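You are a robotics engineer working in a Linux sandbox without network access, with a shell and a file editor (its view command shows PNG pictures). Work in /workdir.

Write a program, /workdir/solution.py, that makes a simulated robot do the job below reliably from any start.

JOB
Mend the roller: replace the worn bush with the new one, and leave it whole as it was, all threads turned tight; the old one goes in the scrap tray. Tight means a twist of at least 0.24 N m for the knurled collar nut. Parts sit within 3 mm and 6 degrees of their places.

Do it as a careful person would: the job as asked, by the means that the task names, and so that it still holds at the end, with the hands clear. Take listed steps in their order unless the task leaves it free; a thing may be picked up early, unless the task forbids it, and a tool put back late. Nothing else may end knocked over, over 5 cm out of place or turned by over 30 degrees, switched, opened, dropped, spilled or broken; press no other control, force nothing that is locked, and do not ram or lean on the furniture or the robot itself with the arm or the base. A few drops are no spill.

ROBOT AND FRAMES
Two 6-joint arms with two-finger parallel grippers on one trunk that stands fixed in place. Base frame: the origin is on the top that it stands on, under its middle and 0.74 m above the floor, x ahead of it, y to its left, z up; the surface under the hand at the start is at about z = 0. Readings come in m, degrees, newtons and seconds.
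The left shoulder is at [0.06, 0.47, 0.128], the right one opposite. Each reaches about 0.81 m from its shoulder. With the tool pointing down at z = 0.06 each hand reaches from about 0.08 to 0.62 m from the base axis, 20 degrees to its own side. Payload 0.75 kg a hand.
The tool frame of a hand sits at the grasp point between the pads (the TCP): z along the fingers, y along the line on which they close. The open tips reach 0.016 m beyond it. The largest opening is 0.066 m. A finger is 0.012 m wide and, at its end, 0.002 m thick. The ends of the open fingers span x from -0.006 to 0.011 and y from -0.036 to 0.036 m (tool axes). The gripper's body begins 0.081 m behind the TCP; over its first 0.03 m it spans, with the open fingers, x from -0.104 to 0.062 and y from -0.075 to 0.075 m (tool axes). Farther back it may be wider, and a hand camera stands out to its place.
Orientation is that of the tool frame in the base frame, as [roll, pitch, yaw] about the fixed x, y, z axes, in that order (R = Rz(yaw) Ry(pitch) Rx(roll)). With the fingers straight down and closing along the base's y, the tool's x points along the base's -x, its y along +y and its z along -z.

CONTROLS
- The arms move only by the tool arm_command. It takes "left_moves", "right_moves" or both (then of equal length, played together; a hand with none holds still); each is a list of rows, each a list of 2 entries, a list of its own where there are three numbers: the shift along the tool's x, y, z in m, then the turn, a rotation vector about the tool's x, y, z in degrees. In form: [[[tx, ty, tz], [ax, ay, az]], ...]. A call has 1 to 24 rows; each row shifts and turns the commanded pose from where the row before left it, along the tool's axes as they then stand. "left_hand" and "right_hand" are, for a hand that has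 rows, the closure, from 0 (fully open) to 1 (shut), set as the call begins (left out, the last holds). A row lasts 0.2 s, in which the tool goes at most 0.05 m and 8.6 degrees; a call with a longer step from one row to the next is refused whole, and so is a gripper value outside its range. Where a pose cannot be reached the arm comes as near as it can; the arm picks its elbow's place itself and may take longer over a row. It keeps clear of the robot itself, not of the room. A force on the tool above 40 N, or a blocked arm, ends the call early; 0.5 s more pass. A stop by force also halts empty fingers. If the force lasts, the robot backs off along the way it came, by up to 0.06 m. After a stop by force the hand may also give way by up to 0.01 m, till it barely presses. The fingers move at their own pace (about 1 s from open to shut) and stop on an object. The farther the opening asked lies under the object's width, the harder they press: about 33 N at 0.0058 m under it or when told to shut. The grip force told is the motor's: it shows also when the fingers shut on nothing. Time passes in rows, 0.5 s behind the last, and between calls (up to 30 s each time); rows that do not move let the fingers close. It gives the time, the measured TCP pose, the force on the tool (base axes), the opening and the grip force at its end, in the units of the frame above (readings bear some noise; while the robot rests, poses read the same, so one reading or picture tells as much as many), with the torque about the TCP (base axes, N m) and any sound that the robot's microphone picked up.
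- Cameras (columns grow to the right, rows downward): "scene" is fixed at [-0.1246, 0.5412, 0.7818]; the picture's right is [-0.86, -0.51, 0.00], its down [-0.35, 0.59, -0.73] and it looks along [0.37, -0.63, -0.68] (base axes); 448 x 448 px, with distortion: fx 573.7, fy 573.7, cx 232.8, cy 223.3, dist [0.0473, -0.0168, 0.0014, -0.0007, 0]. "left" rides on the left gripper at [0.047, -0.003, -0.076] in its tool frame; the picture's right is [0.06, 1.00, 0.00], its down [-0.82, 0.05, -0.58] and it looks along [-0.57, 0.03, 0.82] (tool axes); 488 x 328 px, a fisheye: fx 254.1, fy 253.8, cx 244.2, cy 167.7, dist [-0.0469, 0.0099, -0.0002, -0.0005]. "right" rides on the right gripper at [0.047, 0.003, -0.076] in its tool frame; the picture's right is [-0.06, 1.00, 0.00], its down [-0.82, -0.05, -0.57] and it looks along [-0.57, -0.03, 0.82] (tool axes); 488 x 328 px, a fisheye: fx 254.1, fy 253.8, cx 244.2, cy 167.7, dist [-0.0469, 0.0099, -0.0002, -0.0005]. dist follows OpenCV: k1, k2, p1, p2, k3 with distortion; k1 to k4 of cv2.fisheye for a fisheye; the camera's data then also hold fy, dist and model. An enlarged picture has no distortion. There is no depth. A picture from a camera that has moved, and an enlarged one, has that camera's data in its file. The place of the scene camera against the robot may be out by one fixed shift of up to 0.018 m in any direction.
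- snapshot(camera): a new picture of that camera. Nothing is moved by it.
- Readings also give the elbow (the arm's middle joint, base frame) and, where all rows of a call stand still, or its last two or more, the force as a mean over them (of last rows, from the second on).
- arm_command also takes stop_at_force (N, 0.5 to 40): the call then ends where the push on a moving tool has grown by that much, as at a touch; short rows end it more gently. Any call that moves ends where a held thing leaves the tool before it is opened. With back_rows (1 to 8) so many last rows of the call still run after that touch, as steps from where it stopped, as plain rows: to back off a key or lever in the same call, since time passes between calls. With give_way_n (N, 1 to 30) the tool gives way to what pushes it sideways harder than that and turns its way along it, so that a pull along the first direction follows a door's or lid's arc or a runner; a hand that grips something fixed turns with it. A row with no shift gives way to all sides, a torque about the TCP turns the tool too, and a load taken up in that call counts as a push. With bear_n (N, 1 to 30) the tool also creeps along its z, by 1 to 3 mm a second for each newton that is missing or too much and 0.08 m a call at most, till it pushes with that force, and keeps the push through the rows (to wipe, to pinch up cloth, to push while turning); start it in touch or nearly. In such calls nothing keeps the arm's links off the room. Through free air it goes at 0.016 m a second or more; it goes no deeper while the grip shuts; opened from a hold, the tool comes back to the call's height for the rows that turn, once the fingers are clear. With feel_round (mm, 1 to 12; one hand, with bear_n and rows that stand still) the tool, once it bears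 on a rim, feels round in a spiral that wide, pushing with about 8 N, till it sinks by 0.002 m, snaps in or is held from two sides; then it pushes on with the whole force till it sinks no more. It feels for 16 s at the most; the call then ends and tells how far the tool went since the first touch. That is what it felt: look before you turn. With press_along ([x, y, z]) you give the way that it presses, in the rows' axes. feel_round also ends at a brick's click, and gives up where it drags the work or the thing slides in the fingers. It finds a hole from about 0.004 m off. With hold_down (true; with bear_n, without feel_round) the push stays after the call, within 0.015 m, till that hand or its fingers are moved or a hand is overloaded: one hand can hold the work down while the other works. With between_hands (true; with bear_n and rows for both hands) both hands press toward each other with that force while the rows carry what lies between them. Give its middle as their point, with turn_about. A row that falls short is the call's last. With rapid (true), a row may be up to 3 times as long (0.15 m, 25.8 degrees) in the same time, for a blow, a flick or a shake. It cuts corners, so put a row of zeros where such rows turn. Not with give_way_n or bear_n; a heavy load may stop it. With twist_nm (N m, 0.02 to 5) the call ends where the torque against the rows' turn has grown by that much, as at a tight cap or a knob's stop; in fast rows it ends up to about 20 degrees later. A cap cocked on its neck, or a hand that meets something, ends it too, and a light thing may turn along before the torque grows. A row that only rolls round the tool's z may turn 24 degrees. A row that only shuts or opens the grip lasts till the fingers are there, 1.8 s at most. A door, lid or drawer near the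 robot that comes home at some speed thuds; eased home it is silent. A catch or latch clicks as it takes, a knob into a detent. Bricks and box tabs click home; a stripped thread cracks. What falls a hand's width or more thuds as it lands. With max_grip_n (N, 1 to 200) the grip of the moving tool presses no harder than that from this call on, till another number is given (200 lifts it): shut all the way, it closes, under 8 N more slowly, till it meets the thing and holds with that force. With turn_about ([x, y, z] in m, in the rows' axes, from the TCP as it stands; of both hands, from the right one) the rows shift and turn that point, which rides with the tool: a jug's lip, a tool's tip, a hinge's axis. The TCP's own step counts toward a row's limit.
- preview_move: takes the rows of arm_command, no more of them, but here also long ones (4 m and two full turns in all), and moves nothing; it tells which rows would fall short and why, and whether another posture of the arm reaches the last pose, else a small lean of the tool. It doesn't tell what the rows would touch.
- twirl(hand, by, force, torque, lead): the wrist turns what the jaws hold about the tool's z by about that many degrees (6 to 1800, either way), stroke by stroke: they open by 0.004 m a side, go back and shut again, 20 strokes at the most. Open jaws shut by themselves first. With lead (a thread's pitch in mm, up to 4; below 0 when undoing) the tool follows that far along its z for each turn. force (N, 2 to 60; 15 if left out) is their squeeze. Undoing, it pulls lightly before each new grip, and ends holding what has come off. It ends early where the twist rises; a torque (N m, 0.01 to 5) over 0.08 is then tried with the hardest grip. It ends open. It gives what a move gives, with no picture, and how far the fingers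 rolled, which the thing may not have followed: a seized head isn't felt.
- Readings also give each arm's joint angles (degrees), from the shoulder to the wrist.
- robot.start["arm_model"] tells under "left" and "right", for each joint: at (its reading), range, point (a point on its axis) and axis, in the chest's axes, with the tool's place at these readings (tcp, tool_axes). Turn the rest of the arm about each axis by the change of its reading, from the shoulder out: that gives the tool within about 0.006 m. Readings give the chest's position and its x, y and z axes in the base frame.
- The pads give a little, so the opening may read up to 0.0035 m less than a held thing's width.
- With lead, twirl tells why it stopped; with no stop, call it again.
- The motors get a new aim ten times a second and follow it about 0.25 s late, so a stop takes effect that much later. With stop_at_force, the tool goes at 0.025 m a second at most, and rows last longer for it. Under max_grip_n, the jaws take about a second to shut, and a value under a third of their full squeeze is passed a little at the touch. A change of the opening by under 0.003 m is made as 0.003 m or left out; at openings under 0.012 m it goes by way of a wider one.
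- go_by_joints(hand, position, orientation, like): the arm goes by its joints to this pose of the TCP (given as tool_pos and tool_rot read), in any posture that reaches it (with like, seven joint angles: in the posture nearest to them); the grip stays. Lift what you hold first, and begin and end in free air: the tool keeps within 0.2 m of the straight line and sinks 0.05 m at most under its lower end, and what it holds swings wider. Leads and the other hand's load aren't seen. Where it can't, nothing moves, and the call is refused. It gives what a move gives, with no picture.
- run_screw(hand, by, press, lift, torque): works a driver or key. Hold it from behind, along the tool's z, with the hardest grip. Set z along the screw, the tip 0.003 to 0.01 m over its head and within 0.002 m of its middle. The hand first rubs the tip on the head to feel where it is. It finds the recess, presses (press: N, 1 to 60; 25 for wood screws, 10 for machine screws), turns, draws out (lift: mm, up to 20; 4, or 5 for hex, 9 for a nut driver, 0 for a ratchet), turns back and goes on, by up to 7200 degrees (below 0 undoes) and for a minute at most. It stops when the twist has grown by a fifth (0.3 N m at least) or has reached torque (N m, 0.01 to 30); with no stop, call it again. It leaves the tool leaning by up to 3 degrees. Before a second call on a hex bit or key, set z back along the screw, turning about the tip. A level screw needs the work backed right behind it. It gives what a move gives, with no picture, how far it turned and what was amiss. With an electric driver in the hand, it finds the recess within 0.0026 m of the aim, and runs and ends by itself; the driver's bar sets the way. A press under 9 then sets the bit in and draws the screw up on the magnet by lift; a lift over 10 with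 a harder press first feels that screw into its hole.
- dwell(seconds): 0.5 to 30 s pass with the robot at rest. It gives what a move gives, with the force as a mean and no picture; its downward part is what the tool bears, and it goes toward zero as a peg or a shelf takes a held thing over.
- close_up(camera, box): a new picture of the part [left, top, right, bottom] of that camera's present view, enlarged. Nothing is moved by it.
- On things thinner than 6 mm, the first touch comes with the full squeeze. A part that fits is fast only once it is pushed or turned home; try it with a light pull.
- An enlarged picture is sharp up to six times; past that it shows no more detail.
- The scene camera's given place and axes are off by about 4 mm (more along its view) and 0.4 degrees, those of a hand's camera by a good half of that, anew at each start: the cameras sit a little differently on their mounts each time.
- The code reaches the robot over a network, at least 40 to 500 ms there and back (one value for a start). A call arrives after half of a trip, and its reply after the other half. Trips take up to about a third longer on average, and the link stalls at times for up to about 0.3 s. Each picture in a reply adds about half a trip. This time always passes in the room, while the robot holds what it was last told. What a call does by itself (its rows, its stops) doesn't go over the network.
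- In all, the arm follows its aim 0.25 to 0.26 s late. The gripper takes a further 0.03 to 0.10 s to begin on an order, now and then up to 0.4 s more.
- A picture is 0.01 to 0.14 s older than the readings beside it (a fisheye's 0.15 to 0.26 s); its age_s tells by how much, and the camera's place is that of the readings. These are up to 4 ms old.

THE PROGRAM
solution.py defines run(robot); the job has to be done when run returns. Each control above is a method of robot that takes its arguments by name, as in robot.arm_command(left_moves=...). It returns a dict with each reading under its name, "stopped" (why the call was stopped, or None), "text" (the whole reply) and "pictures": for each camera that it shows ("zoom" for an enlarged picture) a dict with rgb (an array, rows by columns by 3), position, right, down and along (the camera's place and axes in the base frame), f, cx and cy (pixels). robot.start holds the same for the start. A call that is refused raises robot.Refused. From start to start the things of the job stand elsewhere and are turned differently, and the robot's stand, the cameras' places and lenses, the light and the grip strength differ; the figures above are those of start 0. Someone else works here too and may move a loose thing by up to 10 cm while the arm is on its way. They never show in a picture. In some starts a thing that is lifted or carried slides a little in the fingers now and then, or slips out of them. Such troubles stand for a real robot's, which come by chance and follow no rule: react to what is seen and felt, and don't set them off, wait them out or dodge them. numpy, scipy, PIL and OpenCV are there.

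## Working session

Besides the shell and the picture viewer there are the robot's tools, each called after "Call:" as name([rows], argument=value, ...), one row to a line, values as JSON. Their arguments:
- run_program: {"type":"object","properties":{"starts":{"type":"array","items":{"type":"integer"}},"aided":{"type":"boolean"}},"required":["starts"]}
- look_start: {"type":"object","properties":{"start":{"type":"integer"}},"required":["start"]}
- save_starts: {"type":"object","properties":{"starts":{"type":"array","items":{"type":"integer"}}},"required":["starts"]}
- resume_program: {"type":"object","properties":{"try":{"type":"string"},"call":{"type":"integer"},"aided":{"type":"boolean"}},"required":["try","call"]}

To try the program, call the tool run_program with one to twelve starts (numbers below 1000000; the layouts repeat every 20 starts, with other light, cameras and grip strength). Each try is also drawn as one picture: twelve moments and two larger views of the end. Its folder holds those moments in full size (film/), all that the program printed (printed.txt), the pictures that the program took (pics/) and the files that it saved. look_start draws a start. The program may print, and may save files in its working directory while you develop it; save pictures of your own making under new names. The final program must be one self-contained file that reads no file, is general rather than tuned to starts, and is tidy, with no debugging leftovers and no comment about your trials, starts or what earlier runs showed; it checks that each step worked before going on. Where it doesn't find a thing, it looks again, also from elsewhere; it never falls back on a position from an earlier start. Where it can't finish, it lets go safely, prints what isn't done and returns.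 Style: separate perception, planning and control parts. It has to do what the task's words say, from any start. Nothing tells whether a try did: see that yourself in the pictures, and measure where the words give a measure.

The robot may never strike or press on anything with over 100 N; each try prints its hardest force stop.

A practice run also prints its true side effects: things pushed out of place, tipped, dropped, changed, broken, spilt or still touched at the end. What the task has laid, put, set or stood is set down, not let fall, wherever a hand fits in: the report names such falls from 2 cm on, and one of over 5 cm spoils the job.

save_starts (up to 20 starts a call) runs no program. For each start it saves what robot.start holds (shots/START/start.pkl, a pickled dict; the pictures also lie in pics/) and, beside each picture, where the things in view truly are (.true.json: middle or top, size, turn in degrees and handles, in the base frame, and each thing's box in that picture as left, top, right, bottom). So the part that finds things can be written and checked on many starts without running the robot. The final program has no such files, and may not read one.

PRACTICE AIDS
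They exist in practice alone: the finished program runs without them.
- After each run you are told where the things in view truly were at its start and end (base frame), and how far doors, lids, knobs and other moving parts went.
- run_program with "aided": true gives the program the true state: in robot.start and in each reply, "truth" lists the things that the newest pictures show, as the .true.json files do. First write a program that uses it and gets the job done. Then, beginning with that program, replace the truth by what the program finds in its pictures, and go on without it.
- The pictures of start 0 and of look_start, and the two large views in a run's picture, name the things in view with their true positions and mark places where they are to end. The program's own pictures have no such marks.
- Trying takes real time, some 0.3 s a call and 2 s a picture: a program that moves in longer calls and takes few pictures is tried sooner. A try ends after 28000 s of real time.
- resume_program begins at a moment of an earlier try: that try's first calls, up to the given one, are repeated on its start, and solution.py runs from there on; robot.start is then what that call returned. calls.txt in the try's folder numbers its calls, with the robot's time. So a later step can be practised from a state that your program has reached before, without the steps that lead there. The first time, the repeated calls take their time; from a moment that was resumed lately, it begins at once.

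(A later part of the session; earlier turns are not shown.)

Call:
run_program(starts=[0], aided=true)

```text
start 0: the program ran to its end; ended at 406 s after 240 calls; force stops 1, the hardest at 40 N; side effects: none; picture: runs/014_start0/film.png
truly, at the start (base frame, m): new bush middle [0.161, 0.047, 0.022], turned -64.0 degrees; steel sleeve middle [0.29, 0.15, 0.058], turned -90.0 degrees; thrust collar middle [0.29, 0.15, 0.084], turned -90.0 degrees; knurled collar nut middle [0.29, 0.15, 0.097], turned -90.0 degrees; grease nipple cap middle [0.29, 0.15, 0.113], turned -90.0 degrees; scrap tray top [0.31, -0.2, 0.004], turned -93.0 degrees; scrap tray middle [0.31, -0.2, 0.018], turned -93.0 degrees; roller leaflet middle [0.515, 0.05, 0.133], turned -90.0 degrees
truly, at the end (base frame, m): new bush middle [0.161, 0.047, 0.022], turned -64.0 degrees; steel sleeve middle [0.057, 0.249, 0.02], turned -46.0 degrees; thrust collar middle [0.137, 0.291, 0.005], turned -90.0 degrees; knurled collar nut middle [0.117, 0.121, 0.008], turned 103.0 degrees; grease nipple cap middle [0.134, 0.209, 0.008], turned -90.0 degrees; worn bush middle [0.285, 0.031, 0.022], turned -57.0 degrees; scrap tray top [0.31, -0.2, 0.004], turned -93.0 degrees; scrap tray middle [0.31, -0.2, 0.018], turned -93.0 degrees; roller leaflet middle [0.515, 0.05, 0.133], turned -90.0 degrees
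FAILED Trouble('the right arm was stopped: stopped in row 3 (right hand): the force on the tool passed its limit at 40 N (the readings are from after the stop); the commanded pose is now the measured one')
cpu 15 pics 40
```

```bash
cd /workdir && grep -v "look" runs/014_start0/notes.txt | cut -c1-200 | head -70; grep look runs/014_start0/notes.txt | tail -4
```

```text
roller 0.61 0.81 194
leaflet (array([430.,  35.,   0.]), 0) 1.14
tray (array([ 330., -205.,    0.]), 81) 1.22
bush (array([174.4,  46. ,  -0. ]), 0) 0.78
take_off grease nipple cap call 11
  ! 25 arm_command ['heard: pop']
  held grease nipple cap [ 2.5 -0.1 18. ] [-0.4  0.1] 0.54 0.0172
set_down left [150. 210.   0.] call 26
  held grease nipple cap [ 1.8 -0.1 19.3] [-0.1  0.1] 0.6 0.0172
  touch -0.7
  spot grease nipple cap [147.2 207.1  -0. ] 0.82
unscrew call 38
  height collar nut [304.7 149.   90.5] 0.64
  height collar nut [304.7 149.   91.5] 0.63
  height collar nut [304.7 149.   93. ] 0.64
  height collar nut [304.7 149.   93.5] 0.7
  height collar nut [304.7 149.   94.5] 0.73
  height collar nut [304.7 149.   95.5] 0.74
  height collar nut [304.7 149.   96.5] 0.72
  height collar nut [304.7 149.   97.5] 0.74
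  height collar nut [304.7 149.   98.5] 0.73
  held collar nut [-0.9 -0.2 20.4] [0.9 0.1] 0.69 0.0343
set_down left [130. 120.   0.] call 124
  held collar nut [-0.8 -0.2 20.1] [0.9 0.1] 0.45 0.0343
  touch 1.8
  spot collar nut [129.7 119.2   0.4] 0.68
take_off thrust collar call 135
  held thrust collar [ 2.5  0.  18.2] [-0.3 -0. ] 0.77 0.0413
set_down left [150. 290.   0.] call 146
  held thrust collar [ 2.6 -0.  18.1] [-0.2  0. ] 0.84 0.0413
  touch -0.7
  spot thrust collar [150.2 289.8  -0.2] 0.87
take_off steel sleeve call 158
  held steel sleeve [-0.3  0.1 31.4] [-0.1  0.1] 0.82 0.0482
set_down left [ 70. 250.   0.] call 173
  held steel sleeve [-0.2  0.1 31.2] [-0.  0.] 0.76 0.0482
  touch -0.6
  spot steel sleeve [ 69.3 247.7   0.4] 0.73
take_off worn bush call 185
  held worn bush [ 0.4  0.1 33.8] [-0.2 -0. ] 0.76 0.0274
set_down left [300.  30.   0.] call 197
  held worn bush [ 0.1  0.  35.8] [-0.1 -0. ] 0.81 0.0274
  touch -0.2
  spot worn bush [299.9  29.4   0. ] 0.79
pick_up right worn bush call 210
  ! 240 arm_command ['stops so far: 1, the hardest at 40 N', 'stopped in row 3 (right hand): the force on the tool passed its limit at 40 N (the readings are from after the stop); the commanded pose i
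Traceback (most recent call last):
  File "solution.py", line 1385, in run
    try: _run(Spy(robot))
         ~~~~^^^^^^^^^^^^
  File "solution.py", line 1338, in run
    Job(robot).mend()
    ~~~~~~~~~~~~~~~^^
  File "solution.py", line 1326, in mend
    self.pick_up(right, WORN_BUSH)
    ~~~~~~~~~~~~^^^^^^^^^^^^^^^^^^
  File "solution.py", line 1378, in g
    say(name,*[getattr(x,'name',getattr(x,'side',x*1000 if isinstance(x,np.ndarray) and x.ndim==1 else '')) for x in a],'call',self.robot.n);return f(self,*a,**k)
                                                                                                                                                    ~^^^^^^^^^^^^^
  File "solution.py", line 1137, in pick_up
    self.wake(arm)
    ~~~~~~~~~^^^^^
  File "solution.py", line 1074, in wake
    self.travel(arm, pose(facing(yaw * DEG), spot))
    ~~~~~~~~~~~^^^^^^^^^^^^^^^^^^^^^^^^^^^^^^^^^^^^
  File "solution.py", line 1058, in travel
    self.go_round(arm, goal, ignore)
    ~~~~~~~~~~~~~^^^^^^^^^^^^^^^^^^^
  File "solution.py", line 1066, in go_round
    raise Trouble(f"the {arm.side} arm was stopped: {arm.reply['stopped']}")
```

View /workdir/runs/014_start0/film.png

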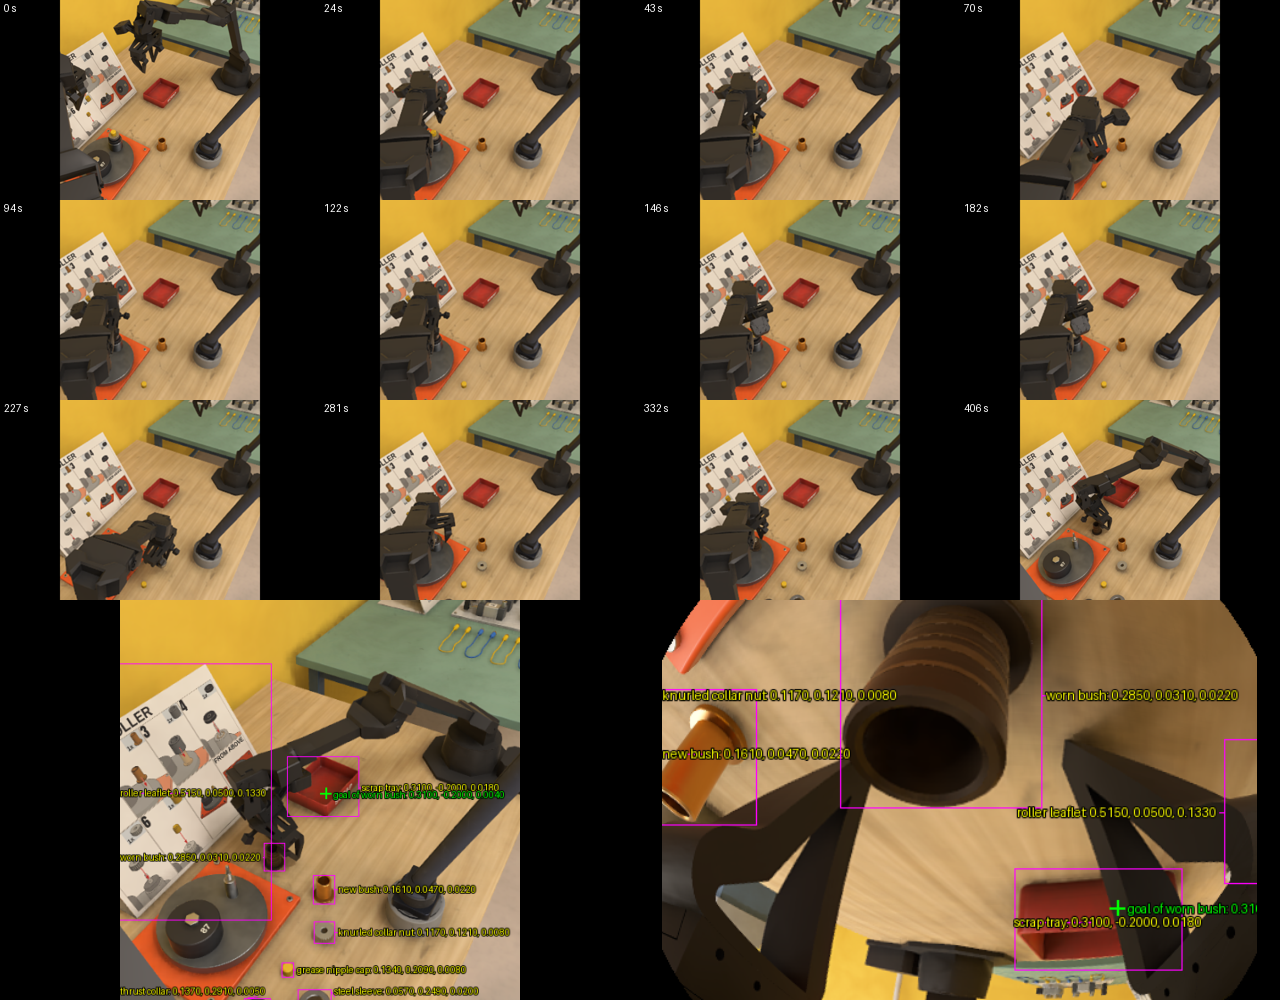

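```bash
cd /workdir && wc -l src/*.py && cat src/a_base.py src/b_shapes.py && cat dev/mk.sh dev/note.py
```

```text
   92 src/a_base.py
   65 src/b_shapes.py
  391 src/c_view.py
  172 src/d_plan.py
  253 src/e_arm.py
  365 src/f_job.py
 1338 total
"""Mend the bending roller: take its stack apart, swap the bush and build it up again.

The file has four parts: known shapes, perception, planning and control; the job's steps come last.
Lengths are in metres and angles in radians; poses are 4 x 4 matrices in the robot's base frame.
"""
from collections import namedtuple
from functools import cached_property

import cv2
import numpy as np
from scipy.spatial.transform import Rotation

DEG = np.pi / 180
UP = np.array([0.0, 0.0, 1.0])


class Trouble(Exception):
    """A step did not work out."""


def pose(R=None, p=None):
    T = np.eye(4)
    if R is not None:
        T[:3, :3] = R
    if p is not None:
        T[:3, 3] = p
    return T


def inv(T):
    return pose(T[:3, :3].T, -T[:3, :3].T @ T[:3, 3])


def apply(T, points):
    return np.asarray(points, float) @ T[:3, :3].T + T[:3, 3]


def turn(vector):
    return cv2.Rodrigues(np.asarray(vector, float))[0]


def turn_vector(R):
    return Rotation.from_matrix(R).as_rotvec()


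def unit(v):
    v = np.asarray(v, float)
    return v / np.maximum(np.linalg.norm(v, axis=-1, keepdims=True), 1e-12)


def from_axes(axes):
    u, _, vt = np.linalg.svd(np.array(axes, float).T)
    return u @ vt


def nudged(T, x):
    """T shifted by x[:3] and turned about its own origin by x[3:6], both in the parent's axes."""
    return pose(turn(x[3:6]) @ T[:3, :3], T[:3, 3] + x[:3])


def gap(A, B):
    """The nudge that takes pose A to pose B."""
    return np.r_[B[:3, 3] - A[:3, 3], turn_vector(B[:3, :3] @ A[:3, :3].T)]


def wrap(angle):
    return (angle + np.pi) % (2 * np.pi) - np.pi


def facing(yaw):
    """Tool axes with the fingers straight down and the hand camera looking along the heading yaw."""
    return turn(UP * yaw) @ np.diag([-1.0, 1.0, -1.0])


def heading(T):
    return np.arctan2(T[1, 1], T[0, 1]) - np.pi / 2


def robust_fit(misfit, x, scale, prior=0, rounds=3):
    """Gauss-Newton with Cauchy weights; the last `prior` residuals keep their full weight."""
    x = np.array(x, float)
    for _ in range(rounds):
        r = misfit(x)
        J = np.array([(misfit(x + 1e-6 * e) - r) / 1e-6 for e in np.eye(len(x))]).T
        step = np.zeros(len(x))
        for _ in range(4):
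            w = 1 / np.sqrt(1 + ((r + J @ step) / scale) ** 2)
            w[len(r) - prior:] = 1
            step = -np.linalg.lstsq(J * w[:, None], r * w, rcond=None)[0]
        x += step
    return x, (J * w[:, None]).T @ (J * w[:, None])

# ---------------------------------------------------------------------------------------------
# Known shapes
# ---------------------------------------------------------------------------------------------

# The roller, in a frame on the table under its pin, with y toward the big bending die.
PLATE_HALF, PLATE_Y, PLATE_RIM, PLATE_FOOT = 0.0998, (-0.0698, 0.1798), 0.0104, 0.001
DISC_Y, DISC_RADIUS, DISC_RIM = 0.0549, 0.0934, 0.0334
DIE_Y, DIE_RADIUS, DIE_RIM = 0.0948, 0.0432, 0.0725
SHANK_RADIUS, SHANK_TOP, THREAD_TOP, PIN_TOP, PITCH = 0.010, 0.079, 0.098, 0.1145, 0.0015

TRAY_HALF, TRAY_RIM, TRAY_FLOOR = (0.07, 0.055), 0.035, 0.004
LEAFLET_HALF, LEAFLET_TOP, LEAFLET_LEAN = 0.21, 0.267, 25 * DEG

# A finger in the tool frame, y counted from its inner face: a hull round it, and the ends of its outline's
# straight stretches (tip, heel of the tip, a point up its back, a point up its inner edge).
WIDEST = 0.066
FINGER_HULL = np.array([[11, -1, 18], [-3, -1, 18], [11, 3, 18], [21, 0, -35], [21, 45, -35], [22, 60, -60],
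                        [-30, 2, -80], [20, -1, -80], [-30, 60, -80]]) / 1000
FINGER_CORNERS = np.array([[8.9, 0.2, 16.2], [-1.5, 0.2, 16.2], [15.5, 18.2, -20], [-19.7, 4.7, -40]]) / 1000

# Colour changes across an edge, as weights on red, green and blue.
ANY, BRIGHTER, LESS_RED, WARMER = (0, 0, 0), (0.5, 0.5, 0), (-1, 1, 0), (1, 0, -1)


class Part:
    """A turned part of the stack, in a frame at the middle of its foot; all sizes are given in mm.

    outer and inner are its profile as (radius, height) from the foot up. width is what the fingers span,
    seat the height of its foot on the roller, mouth the height at which it starts to fit closely,
    hold the TCP's place (back from the axis, up from the foot) and tint the range of its colour.
    """

    def __init__(self, name, outer, inner, width, seat, mouth, hold, tint):
        self.name, self.tint = name, np.array(tint)
        self.outer, self.inner, self.hold = (np.array(sizes) / 1000 for sizes in (outer, inner, hold))
        self.width, self.seat, self.mouth = width / 1000, seat / 1000, mouth / 1000
        self.radius, self.height = max(self.outer[:, 0].max(), self.width / 2), self.outer[-1, 1]

    def contains(self, points, margin=0.0001):
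        r, z = np.hypot(points[..., 0], points[..., 1]), points[..., 2]
        between = (r < np.interp(z, *self.outer.T[::-1]) - margin) & (r > np.interp(z, *self.inner.T[::-1]) + margin)
        return between & (z > margin) & (z < self.height - margin)

    def hull(self, margin=0.0):
        """Corners of a prism round the part."""
        r = self.radius + margin
        angles = np.arange(12) * np.pi / 6
        return np.array([[r * np.cos(a), r * np.sin(a), z] for a in angles for z in (-margin, self.height + margin)])


BUSH_PROFILE = [(20, 0), (20, 4), (14, 4.01), (14, 43), (13, 44)], [(11.3, 0), (10.15, 1), (10.15, 43), (11.3, 44)]
CAP = Part("grease nipple cap", [(9, 0), (9, 14), (7, 16)], [(3.5, 0), (3.5, 11), (0, 11.01)],
           width=18, seat=105, mouth=114.5, hold=(3, 19), tint=[(-0.15, 0.35, -0.9), (0.2, 2.5, 0.6)])
NUT = Part("collar nut", [(16.6, 0), (16.6, 16)], [(6, 0), (5.25, 0.75), (5.25, 15.25), (6, 16)],
           width=36, seat=89, mouth=114.5, hold=(0, 21), tint=[(-0.3, -0.6, -0.9), (0.1, 0.25, 0.6)])
COLLAR = Part("thrust collar", [(20.2, 0), (21, 0.8), (21, 9.2), (20.2, 10)], [(6.2, 0), (5.3, 0.9), (5.3, 9.1), (6.2, 10)],
              width=42, seat=79, mouth=114.5, hold=(3, 17.5), tint=[(-0.35, -0.7, -2.5), (0.1, 0.1, -0.45)])
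SLEEVE = Part("steel sleeve", [(23.3, 0), (24.5, 1.2), (24.5, 38.8), (23.3, 40)], [(15.4, 0), (14.3, 1.1), (14.3, 38.9), (15.4, 40)],
              width=49, seat=38, mouth=78, hold=(0, 30), tint=[(-0.3, -0.6, -1.3), (0.12, 0.25, 0.5)])
WORN_BUSH = Part("worn bush", *BUSH_PROFILE,
                 width=28, seat=34, mouth=79, hold=(0, 34), tint=[(-0.02, -0.3, -2.2), (0.35, 0.22, -0.4)])
NEW_BUSH = Part("new bush", *BUSH_PROFILE,
                width=28, seat=34, mouth=79, hold=(0, 34), tint=[(0.14, 0.24, -1.6), (0.7, 1.6, 0.3)])


#!/bin/sh
cd /workdir && cat src/[a-f]_*.py dev/note.py > solution.py && python3 -c "import solution"


import pickle,traceback,time as _time
np.set_printoptions(suppress=True,precision=1,linewidth=200)
LOG=[];LINES=[]
def say(*a): LINES.append(' '.join(str(x) for x in a))
def _truth(arm,name):
    t=[x for x in arm.reply.get('truth',[]) if name.split()[-1] in x['name'].split() and (name.split()[-1]!='bush' or x['name']==name) and (name!='thrust collar' or x['name']==name)]
    return [(x['centre'],x['tilt']) for x in t[:1]]
def note(kind,*a):
    if kind=='look':
        job,arm,view,camera,fit=a;cal=arm.calibration;g=gap(camera@inv(cal.eye()),view.camera@inv(cal.eye()))
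        say('  look',len(LOG),arm.side,'t',arm.reply['time'],'fix',g[:3]*1000,round(fit.share,2),fit.count,'at',(inv(job.bench.roller)@arm.pose)[:3,3]*1000,round(wrap(heading(arm.pose))/DEG))
        LOG.append(dict(pic=job.robot.last_picture,camera=view.camera,eye=cal.eye(),tool=view.camera@inv(cal.eye()),opening=arm.opening,roller=job.bench.roller,part=arm.part and arm.part.name,held=arm.held,side=arm.side,truth=job.robot.last_truth,places={p.name:T for p,T in job.bench.places.items()},stack=[p.name for p in job.bench.stack],tray=job.bench.tray,leaflet=job.bench.leaflet,mast=job.bench.mast))
    elif kind=='held': arm=a[0];say('  held',arm.part.name,arm.held[:3,3]*1000,arm.held[:2,2]/DEG,round(a[1],2),arm.opening)
    elif kind in('leaflet','tray','bush'): say(kind,None if a[0] is None else (a[0][:3,3]*1000,round(np.degrees(np.arctan2(a[0][1,0],a[0][0,0])))),round(a[1],2))
    elif kind in('spot','search','height'): say('  '+kind,a[0].name,None if a[1] is None else a[1][:3,3]*1000,round(a[2],2))
    elif kind in('mouth','entered','seat'): g=gap(a[1],a[0].pose);say('  '+kind,g[:3]*1000,g[3:]/DEG,a[0].force)
    elif kind=='roll': arm=a[0];say('  roll',round((arm.q[5]-a[1])/DEG,1),arm.reply[arm.side+'_torque'],arm.force,round(arm.pose[2,3]*1000,1),arm.reply['stopped'])
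    elif kind=='cap': say('  cap',a[0].force,a[0].pose[2,3])
    elif kind=='touch': say('  touch',round(a[0]*1000,1))
    elif kind=='roller': say('roller',round(a[0],2),round(a[1].share,2),a[1].count)
    else: say(kind,*a)
class Spy:
    def __init__(s,robot): s.r=robot;s.start=robot.start;s.Refused=robot.Refused;s.n=0;s.last_truth=None
    def __getattr__(s,name):
        def call(**kw):
            r=getattr(s.r,name)(**kw);s.n+=1
            if name=='snapshot':
                s.last_picture=r['pictures'][kw['camera']];s.last_truth=r.get('truth')
                if kw['camera']=='scene': SCENES.append(s.last_picture)
            extra=[l for l in r['text'].split('\n') if not l.startswith(('left','right','chest','time')) and l.strip()] if name!='snapshot' else []
            if extra: say('  !',s.n,name,extra)
            return r
        return call
SCENES=[]
def _wrap(name):
    f=getattr(Job,name)
    def g(self,*a,**k):
        say(name,*[getattr(x,'name',getattr(x,'side',x*1000 if isinstance(x,np.ndarray) and x.ndim==1 else '')) for x in a],'call',self.robot.n);return f(self,*a,**k)
    setattr(Job,name,g)
for _n in ('set_down','pick_up','take_off','unscrew','put_on','screw_on','scrap','find','stand_up','recover'):
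    if hasattr(Job,_n): _wrap(_n)
_run=run
def run(robot):
    t=_time.process_time()
    try: _run(Spy(robot))
    except BaseException as e:
        say(traceback.format_exc());print('FAILED',repr(e)[:300])
    pickle.dump((LOG,SCENES),open('log.pkl','wb'));open('notes.txt','w').write('\n'.join(LINES)+'\n')
    print('cpu',round(_time.process_time()-t),'pics',len(LOG))
```

```bash
cd /workdir && cat src/c_view.py
```

```text
# ---------------------------------------------------------------------------------------------
# Perception
# ---------------------------------------------------------------------------------------------

class View:
    """A picture with its lens and the pose that the robot gives for its camera."""

    def __init__(self, picture):
        self.rgb = np.asarray(picture["rgb"], np.float32)
        self.height, self.width = self.rgb.shape[:2]
        self.focal = np.array([picture["f"], picture.get("fy", picture["f"])])
        self.centre = np.array([picture["cx"], picture["cy"]])
        self.dist = np.asarray(picture.get("dist", np.zeros(5)), float)
        self.fisheye = picture.get("model") == "fisheye"
        self.given = pose(from_axes([picture[k] for k in ("right", "down", "along")]), picture["position"])
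        self.camera = self.given
        self.grains = {}
        self.clear = np.zeros((self.height, self.width), np.uint8)
        self.clear[2:-2, 2:-2] = 1
        if self.fisheye:
            v, u = np.indices(self.clear.shape)
            self.clear[np.hypot(u - self.centre[0], v - self.centre[1]) > 0.505 * self.width] = 0

    def project(self, points, camera=None):
        x, y, z = np.moveaxis(apply(inv(self.camera if camera is None else camera), points), -1, 0)
        k = self.dist
        if self.fisheye:
            r = np.maximum(np.hypot(x, y), 1e-9)
            t = np.minimum(np.arctan2(r, z), 1.7)
            g = t * (1 + t**2 * (k[0] + t**2 * (k[1] + t**2 * (k[2] + t**2 * k[3])))) / r
            a, b = x * g, y * g
        else:
            a, b = x / np.maximum(z, 1e-3), y / np.maximum(z, 1e-3)
            r2 = np.minimum(a * a + b * b, 1.5)
            g = 1 + r2 * (k[0] + r2 * (k[1] + r2 * k[4]))
            a, b = (a * g + 2 * k[2] * a * b + k[3] * (r2 + 2 * a * a),
                    b * g + k[2] * (r2 + 2 * b * b) + 2 * k[3] * a * b)
        return np.stack([a, b], -1) * self.focal + self.centre

    def shows(self, pixels):
        u, v = np.moveaxis(np.round(np.clip(pixels, 0, [self.width - 1, self.height - 1])).astype(int), -1, 0)
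        return self.clear[v, u] > 0

    def sample(self, pixels, layer=None):
        flat = np.clip(pixels, -9, 9999).reshape(-1, 2).astype(np.float32)
        pad = -len(flat) % 512
        grid = np.vstack([flat, np.zeros((pad, 2), np.float32)]).reshape(-1, 512, 2)
        image = self.rgb if layer is None else layer
        out = cv2.remap(image, grid, None, cv2.INTER_LINEAR, borderMode=cv2.BORDER_REPLICATE)
        return out.reshape((-1,) + image.shape[2:])[:len(flat)].reshape(pixels.shape[:-1] + image.shape[2:])

    def outline(self, corners, camera=None):
        """The picture's polygon round a convex body."""
        t = np.linspace(0, 1, 7)[:, None, None, None]
        dense = (corners[:, None] * t + corners[None] * (1 - t)).reshape(-1, 3)
        return cv2.convexHull(np.round(self.project(dense, camera)).astype(np.int32))

    @cached_property
    def tints(self):
        """Colour ratios against those of the wooden top, which takes out the light and the colour cast."""
        ratios = colour_ratios(cv2.GaussianBlur(self.rgb, (0, 0), 0.8))
        red, yellow, light = np.moveaxis(ratios, -1, 0)
        woody = (self.clear > 0) & (red > 0.06) & (red < 0.42) & (yellow > 0.2) & (yellow < 0.75) & (light > 4.5)
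        return ratios - (np.median(ratios[woody], 0) if woody.sum() > 300 else np.float32([0.2, 0.42, 5.2]))

    def grain(self, blur):
        """The direction of the edges at each pixel, as a vector of doubled angle that is 1 long at a clear edge."""
        if blur not in self.grains:
            logs = cv2.GaussianBlur(np.log(self.rgb + 25), (0, 0), 0.7)
            du, dv = (cv2.Sobel(logs, -1, *order, scale=1 / 8) for order in ((1, 0), (0, 1)))
            doubled = np.stack([np.sum(du * du - dv * dv, -1), np.sum(2 * du * dv, -1)], -1)
            doubled /= np.sum(du * du + dv * dv, -1)[..., None] + 0.025**2
            self.grains[blur] = cv2.GaussianBlur(doubled, (0, 0), blur)
        return self.grains[blur]

    def hide(self, corners, camera=None):
        cv2.fillConvexPoly(self.clear, self.outline(corners, camera), 0)

    def hide_fingers(self, mount, opening):
        for side in (1, -1):
            self.hide((FINGER_HULL + [0, opening / 2, 0]) * [1, side, 1], mount)


# Points on a model's edges: place, direction along the edge, the way out of the body across it,
# and the colour change expected on going out (zeros: any change).
Edges = namedtuple("Edges", "points along outward change")


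def join(*sets):
    return Edges(*(np.concatenate(column) for column in zip(*sets)))


def pick(edges, chosen):
    return Edges(*(column[chosen] for column in edges))


def ring(centre, radius, count, change):
    angle = np.arange(count) * 2 * np.pi / count
    out = np.c_[np.cos(angle), np.sin(angle), np.zeros(count)]
    return Edges(centre + radius * out, np.cross(UP, out), out, np.tile(np.asarray(change, float), (count, 1)))


def line(a, b, outward, count, change, span=(0.03, 0.97)):
    a, b = np.asarray(a, float), np.asarray(b, float)
    t = np.linspace(*span, count)[:, None]
    return Edges(a + (b - a) * t, *(np.tile(np.asarray(v, float), (count, 1)) for v in (unit(b - a), outward, change)))


def behind(eye, points, cylinders):
    """Which points are hidden from the eye by upright cylinders (x, y, radius, low, high)."""
    d = points - eye
    a = np.maximum(d[:, 0] ** 2 + d[:, 1] ** 2, 1e-12)
    dz = np.where(np.abs(d[:, 2]) < 1e-9, 1e-9, d[:, 2])
    hidden = np.zeros(len(points), bool)
    for x, y, radius, low, high in cylinders:
        off = eye[:2] - (x, y)
        b = d[:, :2] @ off
        square = b * b - a * (off @ off - radius**2)
        root = np.sqrt(np.maximum(square, 0))
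        ends = np.sort([(low - eye[2]) / dz, (high - eye[2]) / dz], axis=0)
        first = np.maximum(np.maximum((-b - root) / a, ends[0]), 0)
        hidden |= (square > 0) & (first < np.minimum(np.minimum((-b + root) / a, ends[1]), 0.995))
    return hidden


def edge_normals(view, edges, camera):
    pixels = view.project(edges.points, camera)
    along = view.project(edges.points + 1e-4 * edges.along, camera) - pixels
    normal = unit(np.c_[along[:, 1], -along[:, 0]])
    out = view.project(edges.points + 1e-4 * edges.outward, camera) - pixels
    return pixels, normal * np.where(np.sum(normal * out, 1) < 0, -1, 1)[:, None]


def edge_profiles(view, pixels, normal, change, reach):
    """How strongly the picture changes, in the expected way, at offsets along each normal."""
    offsets = np.arange(-reach - 1.5, reach + 1.51, 0.5)
    across = pixels[:, None] + offsets[None, :, None] * normal[:, None]
    sideways = normal[:, None, ::-1] * [-1, 1]
    colour = sum(view.sample(across + k * sideways) for k in (-1, 0, 1)) / 3
    slope = (colour[:, 4:] - colour[:, :-4] + colour[:, 3:-1] - colour[:, 1:-3]) / 3
    signed = np.einsum("nmc,nc->nm", slope, change)
    return offsets[2:-2], np.where(change.any(1)[:, None], signed, np.linalg.norm(slope, axis=2))


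def seek_edges(view, edges, camera, reach, least=7.0):
    """For each model point, the nearest strong edge across it: which were found, where, and their normals."""
    pixels, normal = edge_normals(view, edges, camera)
    offsets, strength = edge_profiles(view, pixels, normal, edges.change, reach)
    best = np.argmax((strength * np.exp(-0.5 * (offsets / (1.2 * reach)) ** 2))[:, 1:-1], 1) + 1
    before, peak, after = (strength[np.arange(len(best)), best + k] for k in (-1, 0, 1))
    shift = offsets[best] + 0.5 * np.clip(0.5 * (before - after) / np.minimum(before - 2 * peak + after, -1e-6), -1, 1)
    found = (peak >= np.maximum(before, after)) & (peak > least)
    return found, (pixels + shift[:, None] * normal)[found], normal[found]


Fit = namedtuple("Fit", "x share count weight")


def fit_edges(view, edges_for, camera_at, spread, reaches, x=None, masked=True, least=7.0):
    """Fit the parameters x of camera_at(x), the camera's pose in a model's frame, to the model's edges.

    spread is how far each parameter may be expected to lie from zero. The fit's share tells how many of
    the visible model points lie on an edge of the picture, its weight how well x is pinned down.
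    """
    spread = np.asarray(spread, float)
    x = np.zeros(len(spread)) if x is None else x
    for reach in reaches:
        camera = camera_at(x)
        edges = edges_for(camera[:3, 3])
        if masked:
            edges = pick(edges, view.shows(view.project(edges.points, camera)))
        if len(edges.points) < 8:
            return Fit(x, 0.0, 0, np.diag(spread**-2.0))
        found, pixels, normal = seek_edges(view, edges, camera, reach, least)
        points, scale = edges.points[found], max(0.4, reach / 5)

        def misfit(y):
            return np.r_[np.sum((view.project(points, camera_at(y)) - pixels) * normal, 1), 2 * scale * y / spread]

        x, weight = robust_fit(misfit, x, scale, prior=len(x), rounds=2)
    good = int(np.sum(np.abs(misfit(x)[:len(points)]) < 0.8))
    return Fit(x, good / len(edges.points), good, weight / (2 * scale) ** 2)


def fit_mount(view, given, opening):
    """The hand camera's true pose in its tool frame, from where the fingers show in its picture."""
    tip, heel, back, inner = FINGER_CORNERS + [0, opening / 2, 0]
    sets = []
    for side in (1, -1):
        flip = np.array([1, side, 1])
        sets += [line(tip * flip, back * flip, [1, 0, 1], 16, BRIGHTER, (0.08, 0.8)),
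                 line(tip * flip, heel * flip, [0, -side, 0], 8, BRIGHTER, (0.2, 0.8)),
                 line(heel * flip, inner * flip, [0, -side, 0], 16, BRIGHTER, (0.08, 0.95))]
    edges = join(*sets)
    spread = [0.0025] * 3 + [0.2 * DEG] * 3
    fit = fit_edges(view, lambda eye: edges, lambda x: nudged(given, x), spread, (16, 12, 8, 5, 3, 2), masked=False)
    return nudged(given, fit.x), fit.share


def colour_ratios(rgb):
    """log(R/G), log(G/B) and log brightness."""
    logs = np.log(np.asarray(rgb, np.float32) + 6)
    return np.stack([logs[..., 0] - logs[..., 1], logs[..., 1] - logs[..., 2], logs[..., :2].mean(-1)], -1)


def is_orange(tint):
    red, yellow, light = np.moveaxis(tint, -1, 0)
    return (red > 0.3) & (red < 1.15) & (yellow + 0.42 > 0.35 * (red + 0.2)) & (yellow < 0.2 + 0.75 * red) & (light > -1.2)


def roller_solids(stack):
    solids = [(0, DISC_Y, DISC_RADIUS - 0.001, 0, DISC_RIM - 0.001), (0, DIE_Y, DIE_RADIUS - 0.001, 0, DIE_RIM - 0.001)]
    return solids + [(0, 0, radius, 0, top) for radius, top in stack]


def roller_edges(eye, stack):
    """The roller's outlines that can be seen from the eye, in the roller's frame."""
    corners = [(PLATE_HALF, PLATE_Y[0]), (PLATE_HALF, PLATE_Y[1]), (-PLATE_HALF, PLATE_Y[1]), (-PLATE_HALF, PLATE_Y[0])]
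    sets = []
    for a, b, out in zip(corners, corners[1:] + corners[:1], ([1, 0, 0], [0, 1, 0], [-1, 0, 0], [0, -1, 0])):
        z = PLATE_RIM if np.dot(out[:2], eye[:2] - a) < 0 else PLATE_FOOT
        sets.append(line([*a, z], [*b, z], out, 45, LESS_RED))
    for rim in (ring([0, DISC_Y, DISC_RIM], DISC_RADIUS, 140, WARMER), ring([0, DIE_Y, DIE_RIM], DIE_RADIUS, 70, BRIGHTER)):
        sets.append(pick(rim, np.sum(rim.outward * (eye - rim.points), 1) < 0))
    edges = join(*sets)
    return pick(edges, ~behind(eye, edges.points, roller_solids(stack)))


def is_red(tint):
    red, yellow, _ = np.moveaxis(tint, -1, 0)
    return (red > 0.45) & (yellow + 0.42 < 0.1 + 0.4 * red)


def is_white(tint):
    red, yellow, light = np.moveaxis(tint, -1, 0)
    return (red < -0.04) & (red > -0.25) & (yellow < -0.12) & (light > -0.55)


def is_wood(tint):
    red, yellow, light = np.moveaxis(tint, -1, 0)
    return (np.abs(red - 0.02) < 0.09) & (np.abs(yellow - 0.02) < 0.13) & (light > -0.7)


CELL = 0.005
TABLE = np.stack(np.meshgrid(np.arange(-0.35, 0.75, CELL), np.arange(-0.6, 0.7, CELL), [0.0], indexing="ij"), -1)[:, :, 0]


def from_above(view, layer, height):
    """A layer of the picture laid out on the table's grid at some height; zero where nothing shows."""
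    pixels = view.project(TABLE + UP * height)
    return (view.sample(pixels, layer.astype(np.float32)) * view.shows(pixels)).astype(np.float32)


def match_pattern(plan, pattern, yaws, allowed=True):
    """Where on the table, and how turned, pattern(x, y) matches the plan best, and how well (1 at best)."""
    u, v = np.meshgrid(*[np.arange(-48, 49) * CELL] * 2, indexing="ij")
    best = (None, -np.inf)
    for yaw in yaws:
        weights = pattern(np.cos(yaw) * u + np.sin(yaw) * v, np.cos(yaw) * v - np.sin(yaw) * u)
        weights = (weights / weights[weights > 0].sum()).astype(np.float32)
        score = np.where(allowed, cv2.filter2D(plan, -1, weights, borderType=cv2.BORDER_CONSTANT), -1)
        at = np.unravel_index(np.argmax(score), score.shape)
        if score[at] > best[1]:
            best = (pose(turn(UP * yaw), TABLE[at]), float(score[at]))
    return best


def search_plate(view):
    """The roller's two possible rough poses from the orange of its plate, and how well that matches."""
    def pattern(x, y):
        outside = np.maximum(np.abs(x) - PLATE_HALF, np.abs(y) - (PLATE_Y[1] - DISC_Y))
        return np.where((outside < 0) & (np.hypot(x, y) > DISC_RADIUS), 1.0, np.where(outside < 0.025, -0.7, 0.0))

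    middle, score = match_pattern(from_above(view, is_orange(view.tints), 0.02), pattern, np.arange(-90, 90, 6) * DEG)
    return [middle @ pose(turn(UP * flip)) @ pose(p=[0, -DISC_Y, 0]) for flip in (0, np.pi)], score


def search_tray(view, allowed):
    """The pose of the red tray's middle, and how well it matches."""
    def pattern(x, y):
        outside = np.maximum(np.abs(x) - TRAY_HALF[0], np.abs(y) - TRAY_HALF[1])
        return np.where(outside < 0, 1.0, np.where(outside < 0.03, -0.4, 0.0))

    plan = from_above(view, is_red(view.tints) - 1.0 * is_wood(view.tints), 0.6 * TRAY_RIM)
    return match_pattern(plan, pattern, np.arange(0, 180, 9) * DEG, allowed)


def search_leaflet(views, allowed):
    """The pose of the middle of the leaflet's foot, x away from the robot, and how well it matches."""
    def pattern(x, y):
        board = (x > 0) & (x < 0.035) & (np.abs(y) < LEAFLET_HALF)
        return np.where(board, 1.0, np.where((x > -0.025) & (x < 0.02) & (np.abs(y) < LEAFLET_HALF + 0.04), -1.0, 0.0))

    plans = np.array([from_above(view, is_white(view.tints) - 1.0 * is_wood(view.tints), 0.0) for view in views])
    plan = np.where(plans.min(0) < -0.5, -0.6, 0.6 * plans.max(0)).astype(np.float32)
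    return match_pattern(plan, pattern, np.arange(-45, 46, 3) * DEG, allowed)


def part_edges(part, eye):
    """The rims and side outlines of a part that can be seen from the eye, in the part's frame."""
    sets = [ring([0, 0, z], r, int(2400 * r) + 16, ANY) for r, z in np.vstack([part.outer, part.inner]) if r > 0]
    distance, bearing = np.hypot(*eye[:2]), np.arctan2(eye[1], eye[0])
    for (r, low), (next_r, high) in zip(part.outer, part.outer[1:]):
        if r == next_r and r < distance:
            for angle in bearing + np.arccos(r / distance) * np.array([1, -1]):
                out = np.array([np.cos(angle), np.sin(angle), 0])
                sets.append(line(r * out + UP * low, r * out + UP * high, out, int(400 * (high - low)) + 1, ANY, (0.1, 0.9)))
    edges = join(*sets)
    steps = np.geomspace(0.0003, 0.06, 24)[:, None, None]
    return pick(edges, ~part.contains(edges.points + steps * unit(eye - edges.points)).any(0))


def match_part(view, part, guess, shifts, blur):
    """The shift of the guessed pose at which the part's outlines follow the picture's best, and how well."""
    camera = inv(guess) @ view.camera
    edges = part_edges(part, camera[:3, 3])
    normal = edge_normals(view, edges, camera)[1]
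    wanted = np.c_[normal[:, 0] ** 2 - normal[:, 1] ** 2, 2 * normal[:, 0] * normal[:, 1]]
    pixels = view.project(apply(guess, edges.points) + shifts[:, None])
    seen = view.shows(pixels)
    agreement = np.sum(view.sample(pixels, view.grain(blur)) * wanted, -1) * seen
    score = agreement.sum(1) / np.maximum(seen.sum(1), 0.7 * len(wanted))
    return pose(p=shifts[np.argmax(score)]) @ guess, float(score.max())


def fit_part(view, part, guess, freedom):
    """Fit a part's pose closely; the columns of freedom are the nudges by which it may be off."""
    fit = fit_edges(view, lambda eye: part_edges(part, eye), lambda x: inv(nudged(guess, freedom @ x)) @ view.camera,
                    np.ones(freedom.shape[1]), (3, 2, 1.5), least=4.0)
    return match_part(view, part, nudged(guess, freedom @ fit.x), np.zeros((1, 3)), 0.7)


def part_tint(view, part, place):
    """The usual tint of the part's surface where the view shows it."""
    eye = (inv(place) @ view.camera)[:3, 3]
    wall = (part.outer[-1, 0] + part.inner[-1, 0]) / 2
    rings = [(wall, part.height), (wall, 0)] + [(np.interp(z, *part.outer.T[::-1]), z) for z in part.height * np.array([0.6])]
    points = np.vstack([ring([0, 0, z], r, 40, ANY).points for r, z in rings])
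    pixels = view.project(apply(place, points))
    seen = view.shows(pixels) & ~part.contains(points + 0.001 * unit(eye - points))
    return np.median(view.sample(pixels[seen], view.tints), 0) if seen.sum() > 5 else np.full(3, np.nan)


def grid(first, second, step, axes=(0, 1)):
    """Shifts over two ranges along two of the axes."""
    a, b = np.meshgrid(*(np.arange(low, high + step / 2, step) for low, high in (first, second)))
    return a.reshape(-1, 1) * np.eye(3)[axes[0]] + b.reshape(-1, 1) * np.eye(3)[axes[1]]


def locate_roller(view):
    """The roller's pose from a fixed camera's view, whose own pose is corrected to agree with it."""
    stack = [(SLEEVE.radius, NUT.seat), (NUT.radius, CAP.seat)]
    candidates, score = search_plate(view)
    fits = []
    for roller in candidates:
        camera_at = lambda x, roller=roller: inv(nudged(roller, np.r_[x[:2], 0, 0, 0, x[2]])) @ nudged(view.given, x[3:])
        spread = [0.02, 0.02, 5 * DEG] + [0.008] * 3 + [0.4 * DEG] * 3
        fits.append((fit_edges(view, lambda eye: roller_edges(eye, stack), camera_at, spread, (12, 8, 5, 3, 2)), roller))
    fit, roller = max(fits, key=lambda pair: pair[0].share)
    note("roller", score, fit)
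    view.camera = nudged(view.given, fit.x[3:])
    return nudged(roller, np.r_[fit.x[:2], 0, 0, 0, fit.x[2]])


def has_tint(tint, part):
    return np.all((tint > part.tint[0]) & (tint < part.tint[1]), -1)


def refine_part(view, part, guess, span):
    """The pose of a part that rests within span of the guess, and how well it matches."""
    place = match_part(view, part, guess, grid((-span, span), (-span, span), 0.0015), 1.2)[0]
    place, score = fit_part(view, part, place, np.diag([0.002, 0.002, 0.0005, 0, 0, 0])[:, :3])
    return place, score * (1.0 if has_tint(part_tint(view, part, place), part) else 0.5)


def search_part(view, part, bench):
    """Search the whole view for a part standing on the table."""
    alike = from_above(view, has_tint(view.tints, part) & ~is_wood(view.tints), part.height / 2)
    blobs = cv2.GaussianBlur(alike, (0, 0), 0.6 * part.radius / CELL) - cv2.GaussianBlur(alike, (0, 0), 1.8 * part.radius / CELL)
    peaks = (blobs == cv2.dilate(blobs, np.ones((7, 7)))) & (blobs > 0.03) & (bench.room(TABLE, [part]) > 0.005)
    spots = TABLE[peaks][np.argsort(-blobs[peaks])[:6]]
    return max((refine_part(view, part, pose(p=spot), 0.018) for spot in spots), key=lambda m: m[1], default=(None, 0.0))


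def measure_held(view, part, guess):
    """A held part's pose in the tool frame, where it may have slid or swung between the fingers."""
    shifts = grid((-0.006, 0.006), (-0.006, 0.012), 0.001, (0, 2))
    matches = [match_part(view, part, nudged(guess, np.r_[0, 0, 0, 0, pitch * DEG, 0]), shifts, 1.2) for pitch in range(-12, 13, 4)]
    best = max(matches, key=lambda m: m[1] - 8 * np.linalg.norm(gap(guess, m[0]) * [1, 1, 1, 0.02, 0.02, 0]))[0]
    return fit_part(view, part, best, np.diag([0.002, 0.001, 0.002, 0.3 * DEG, 3 * DEG, 0])[:, :5])
```

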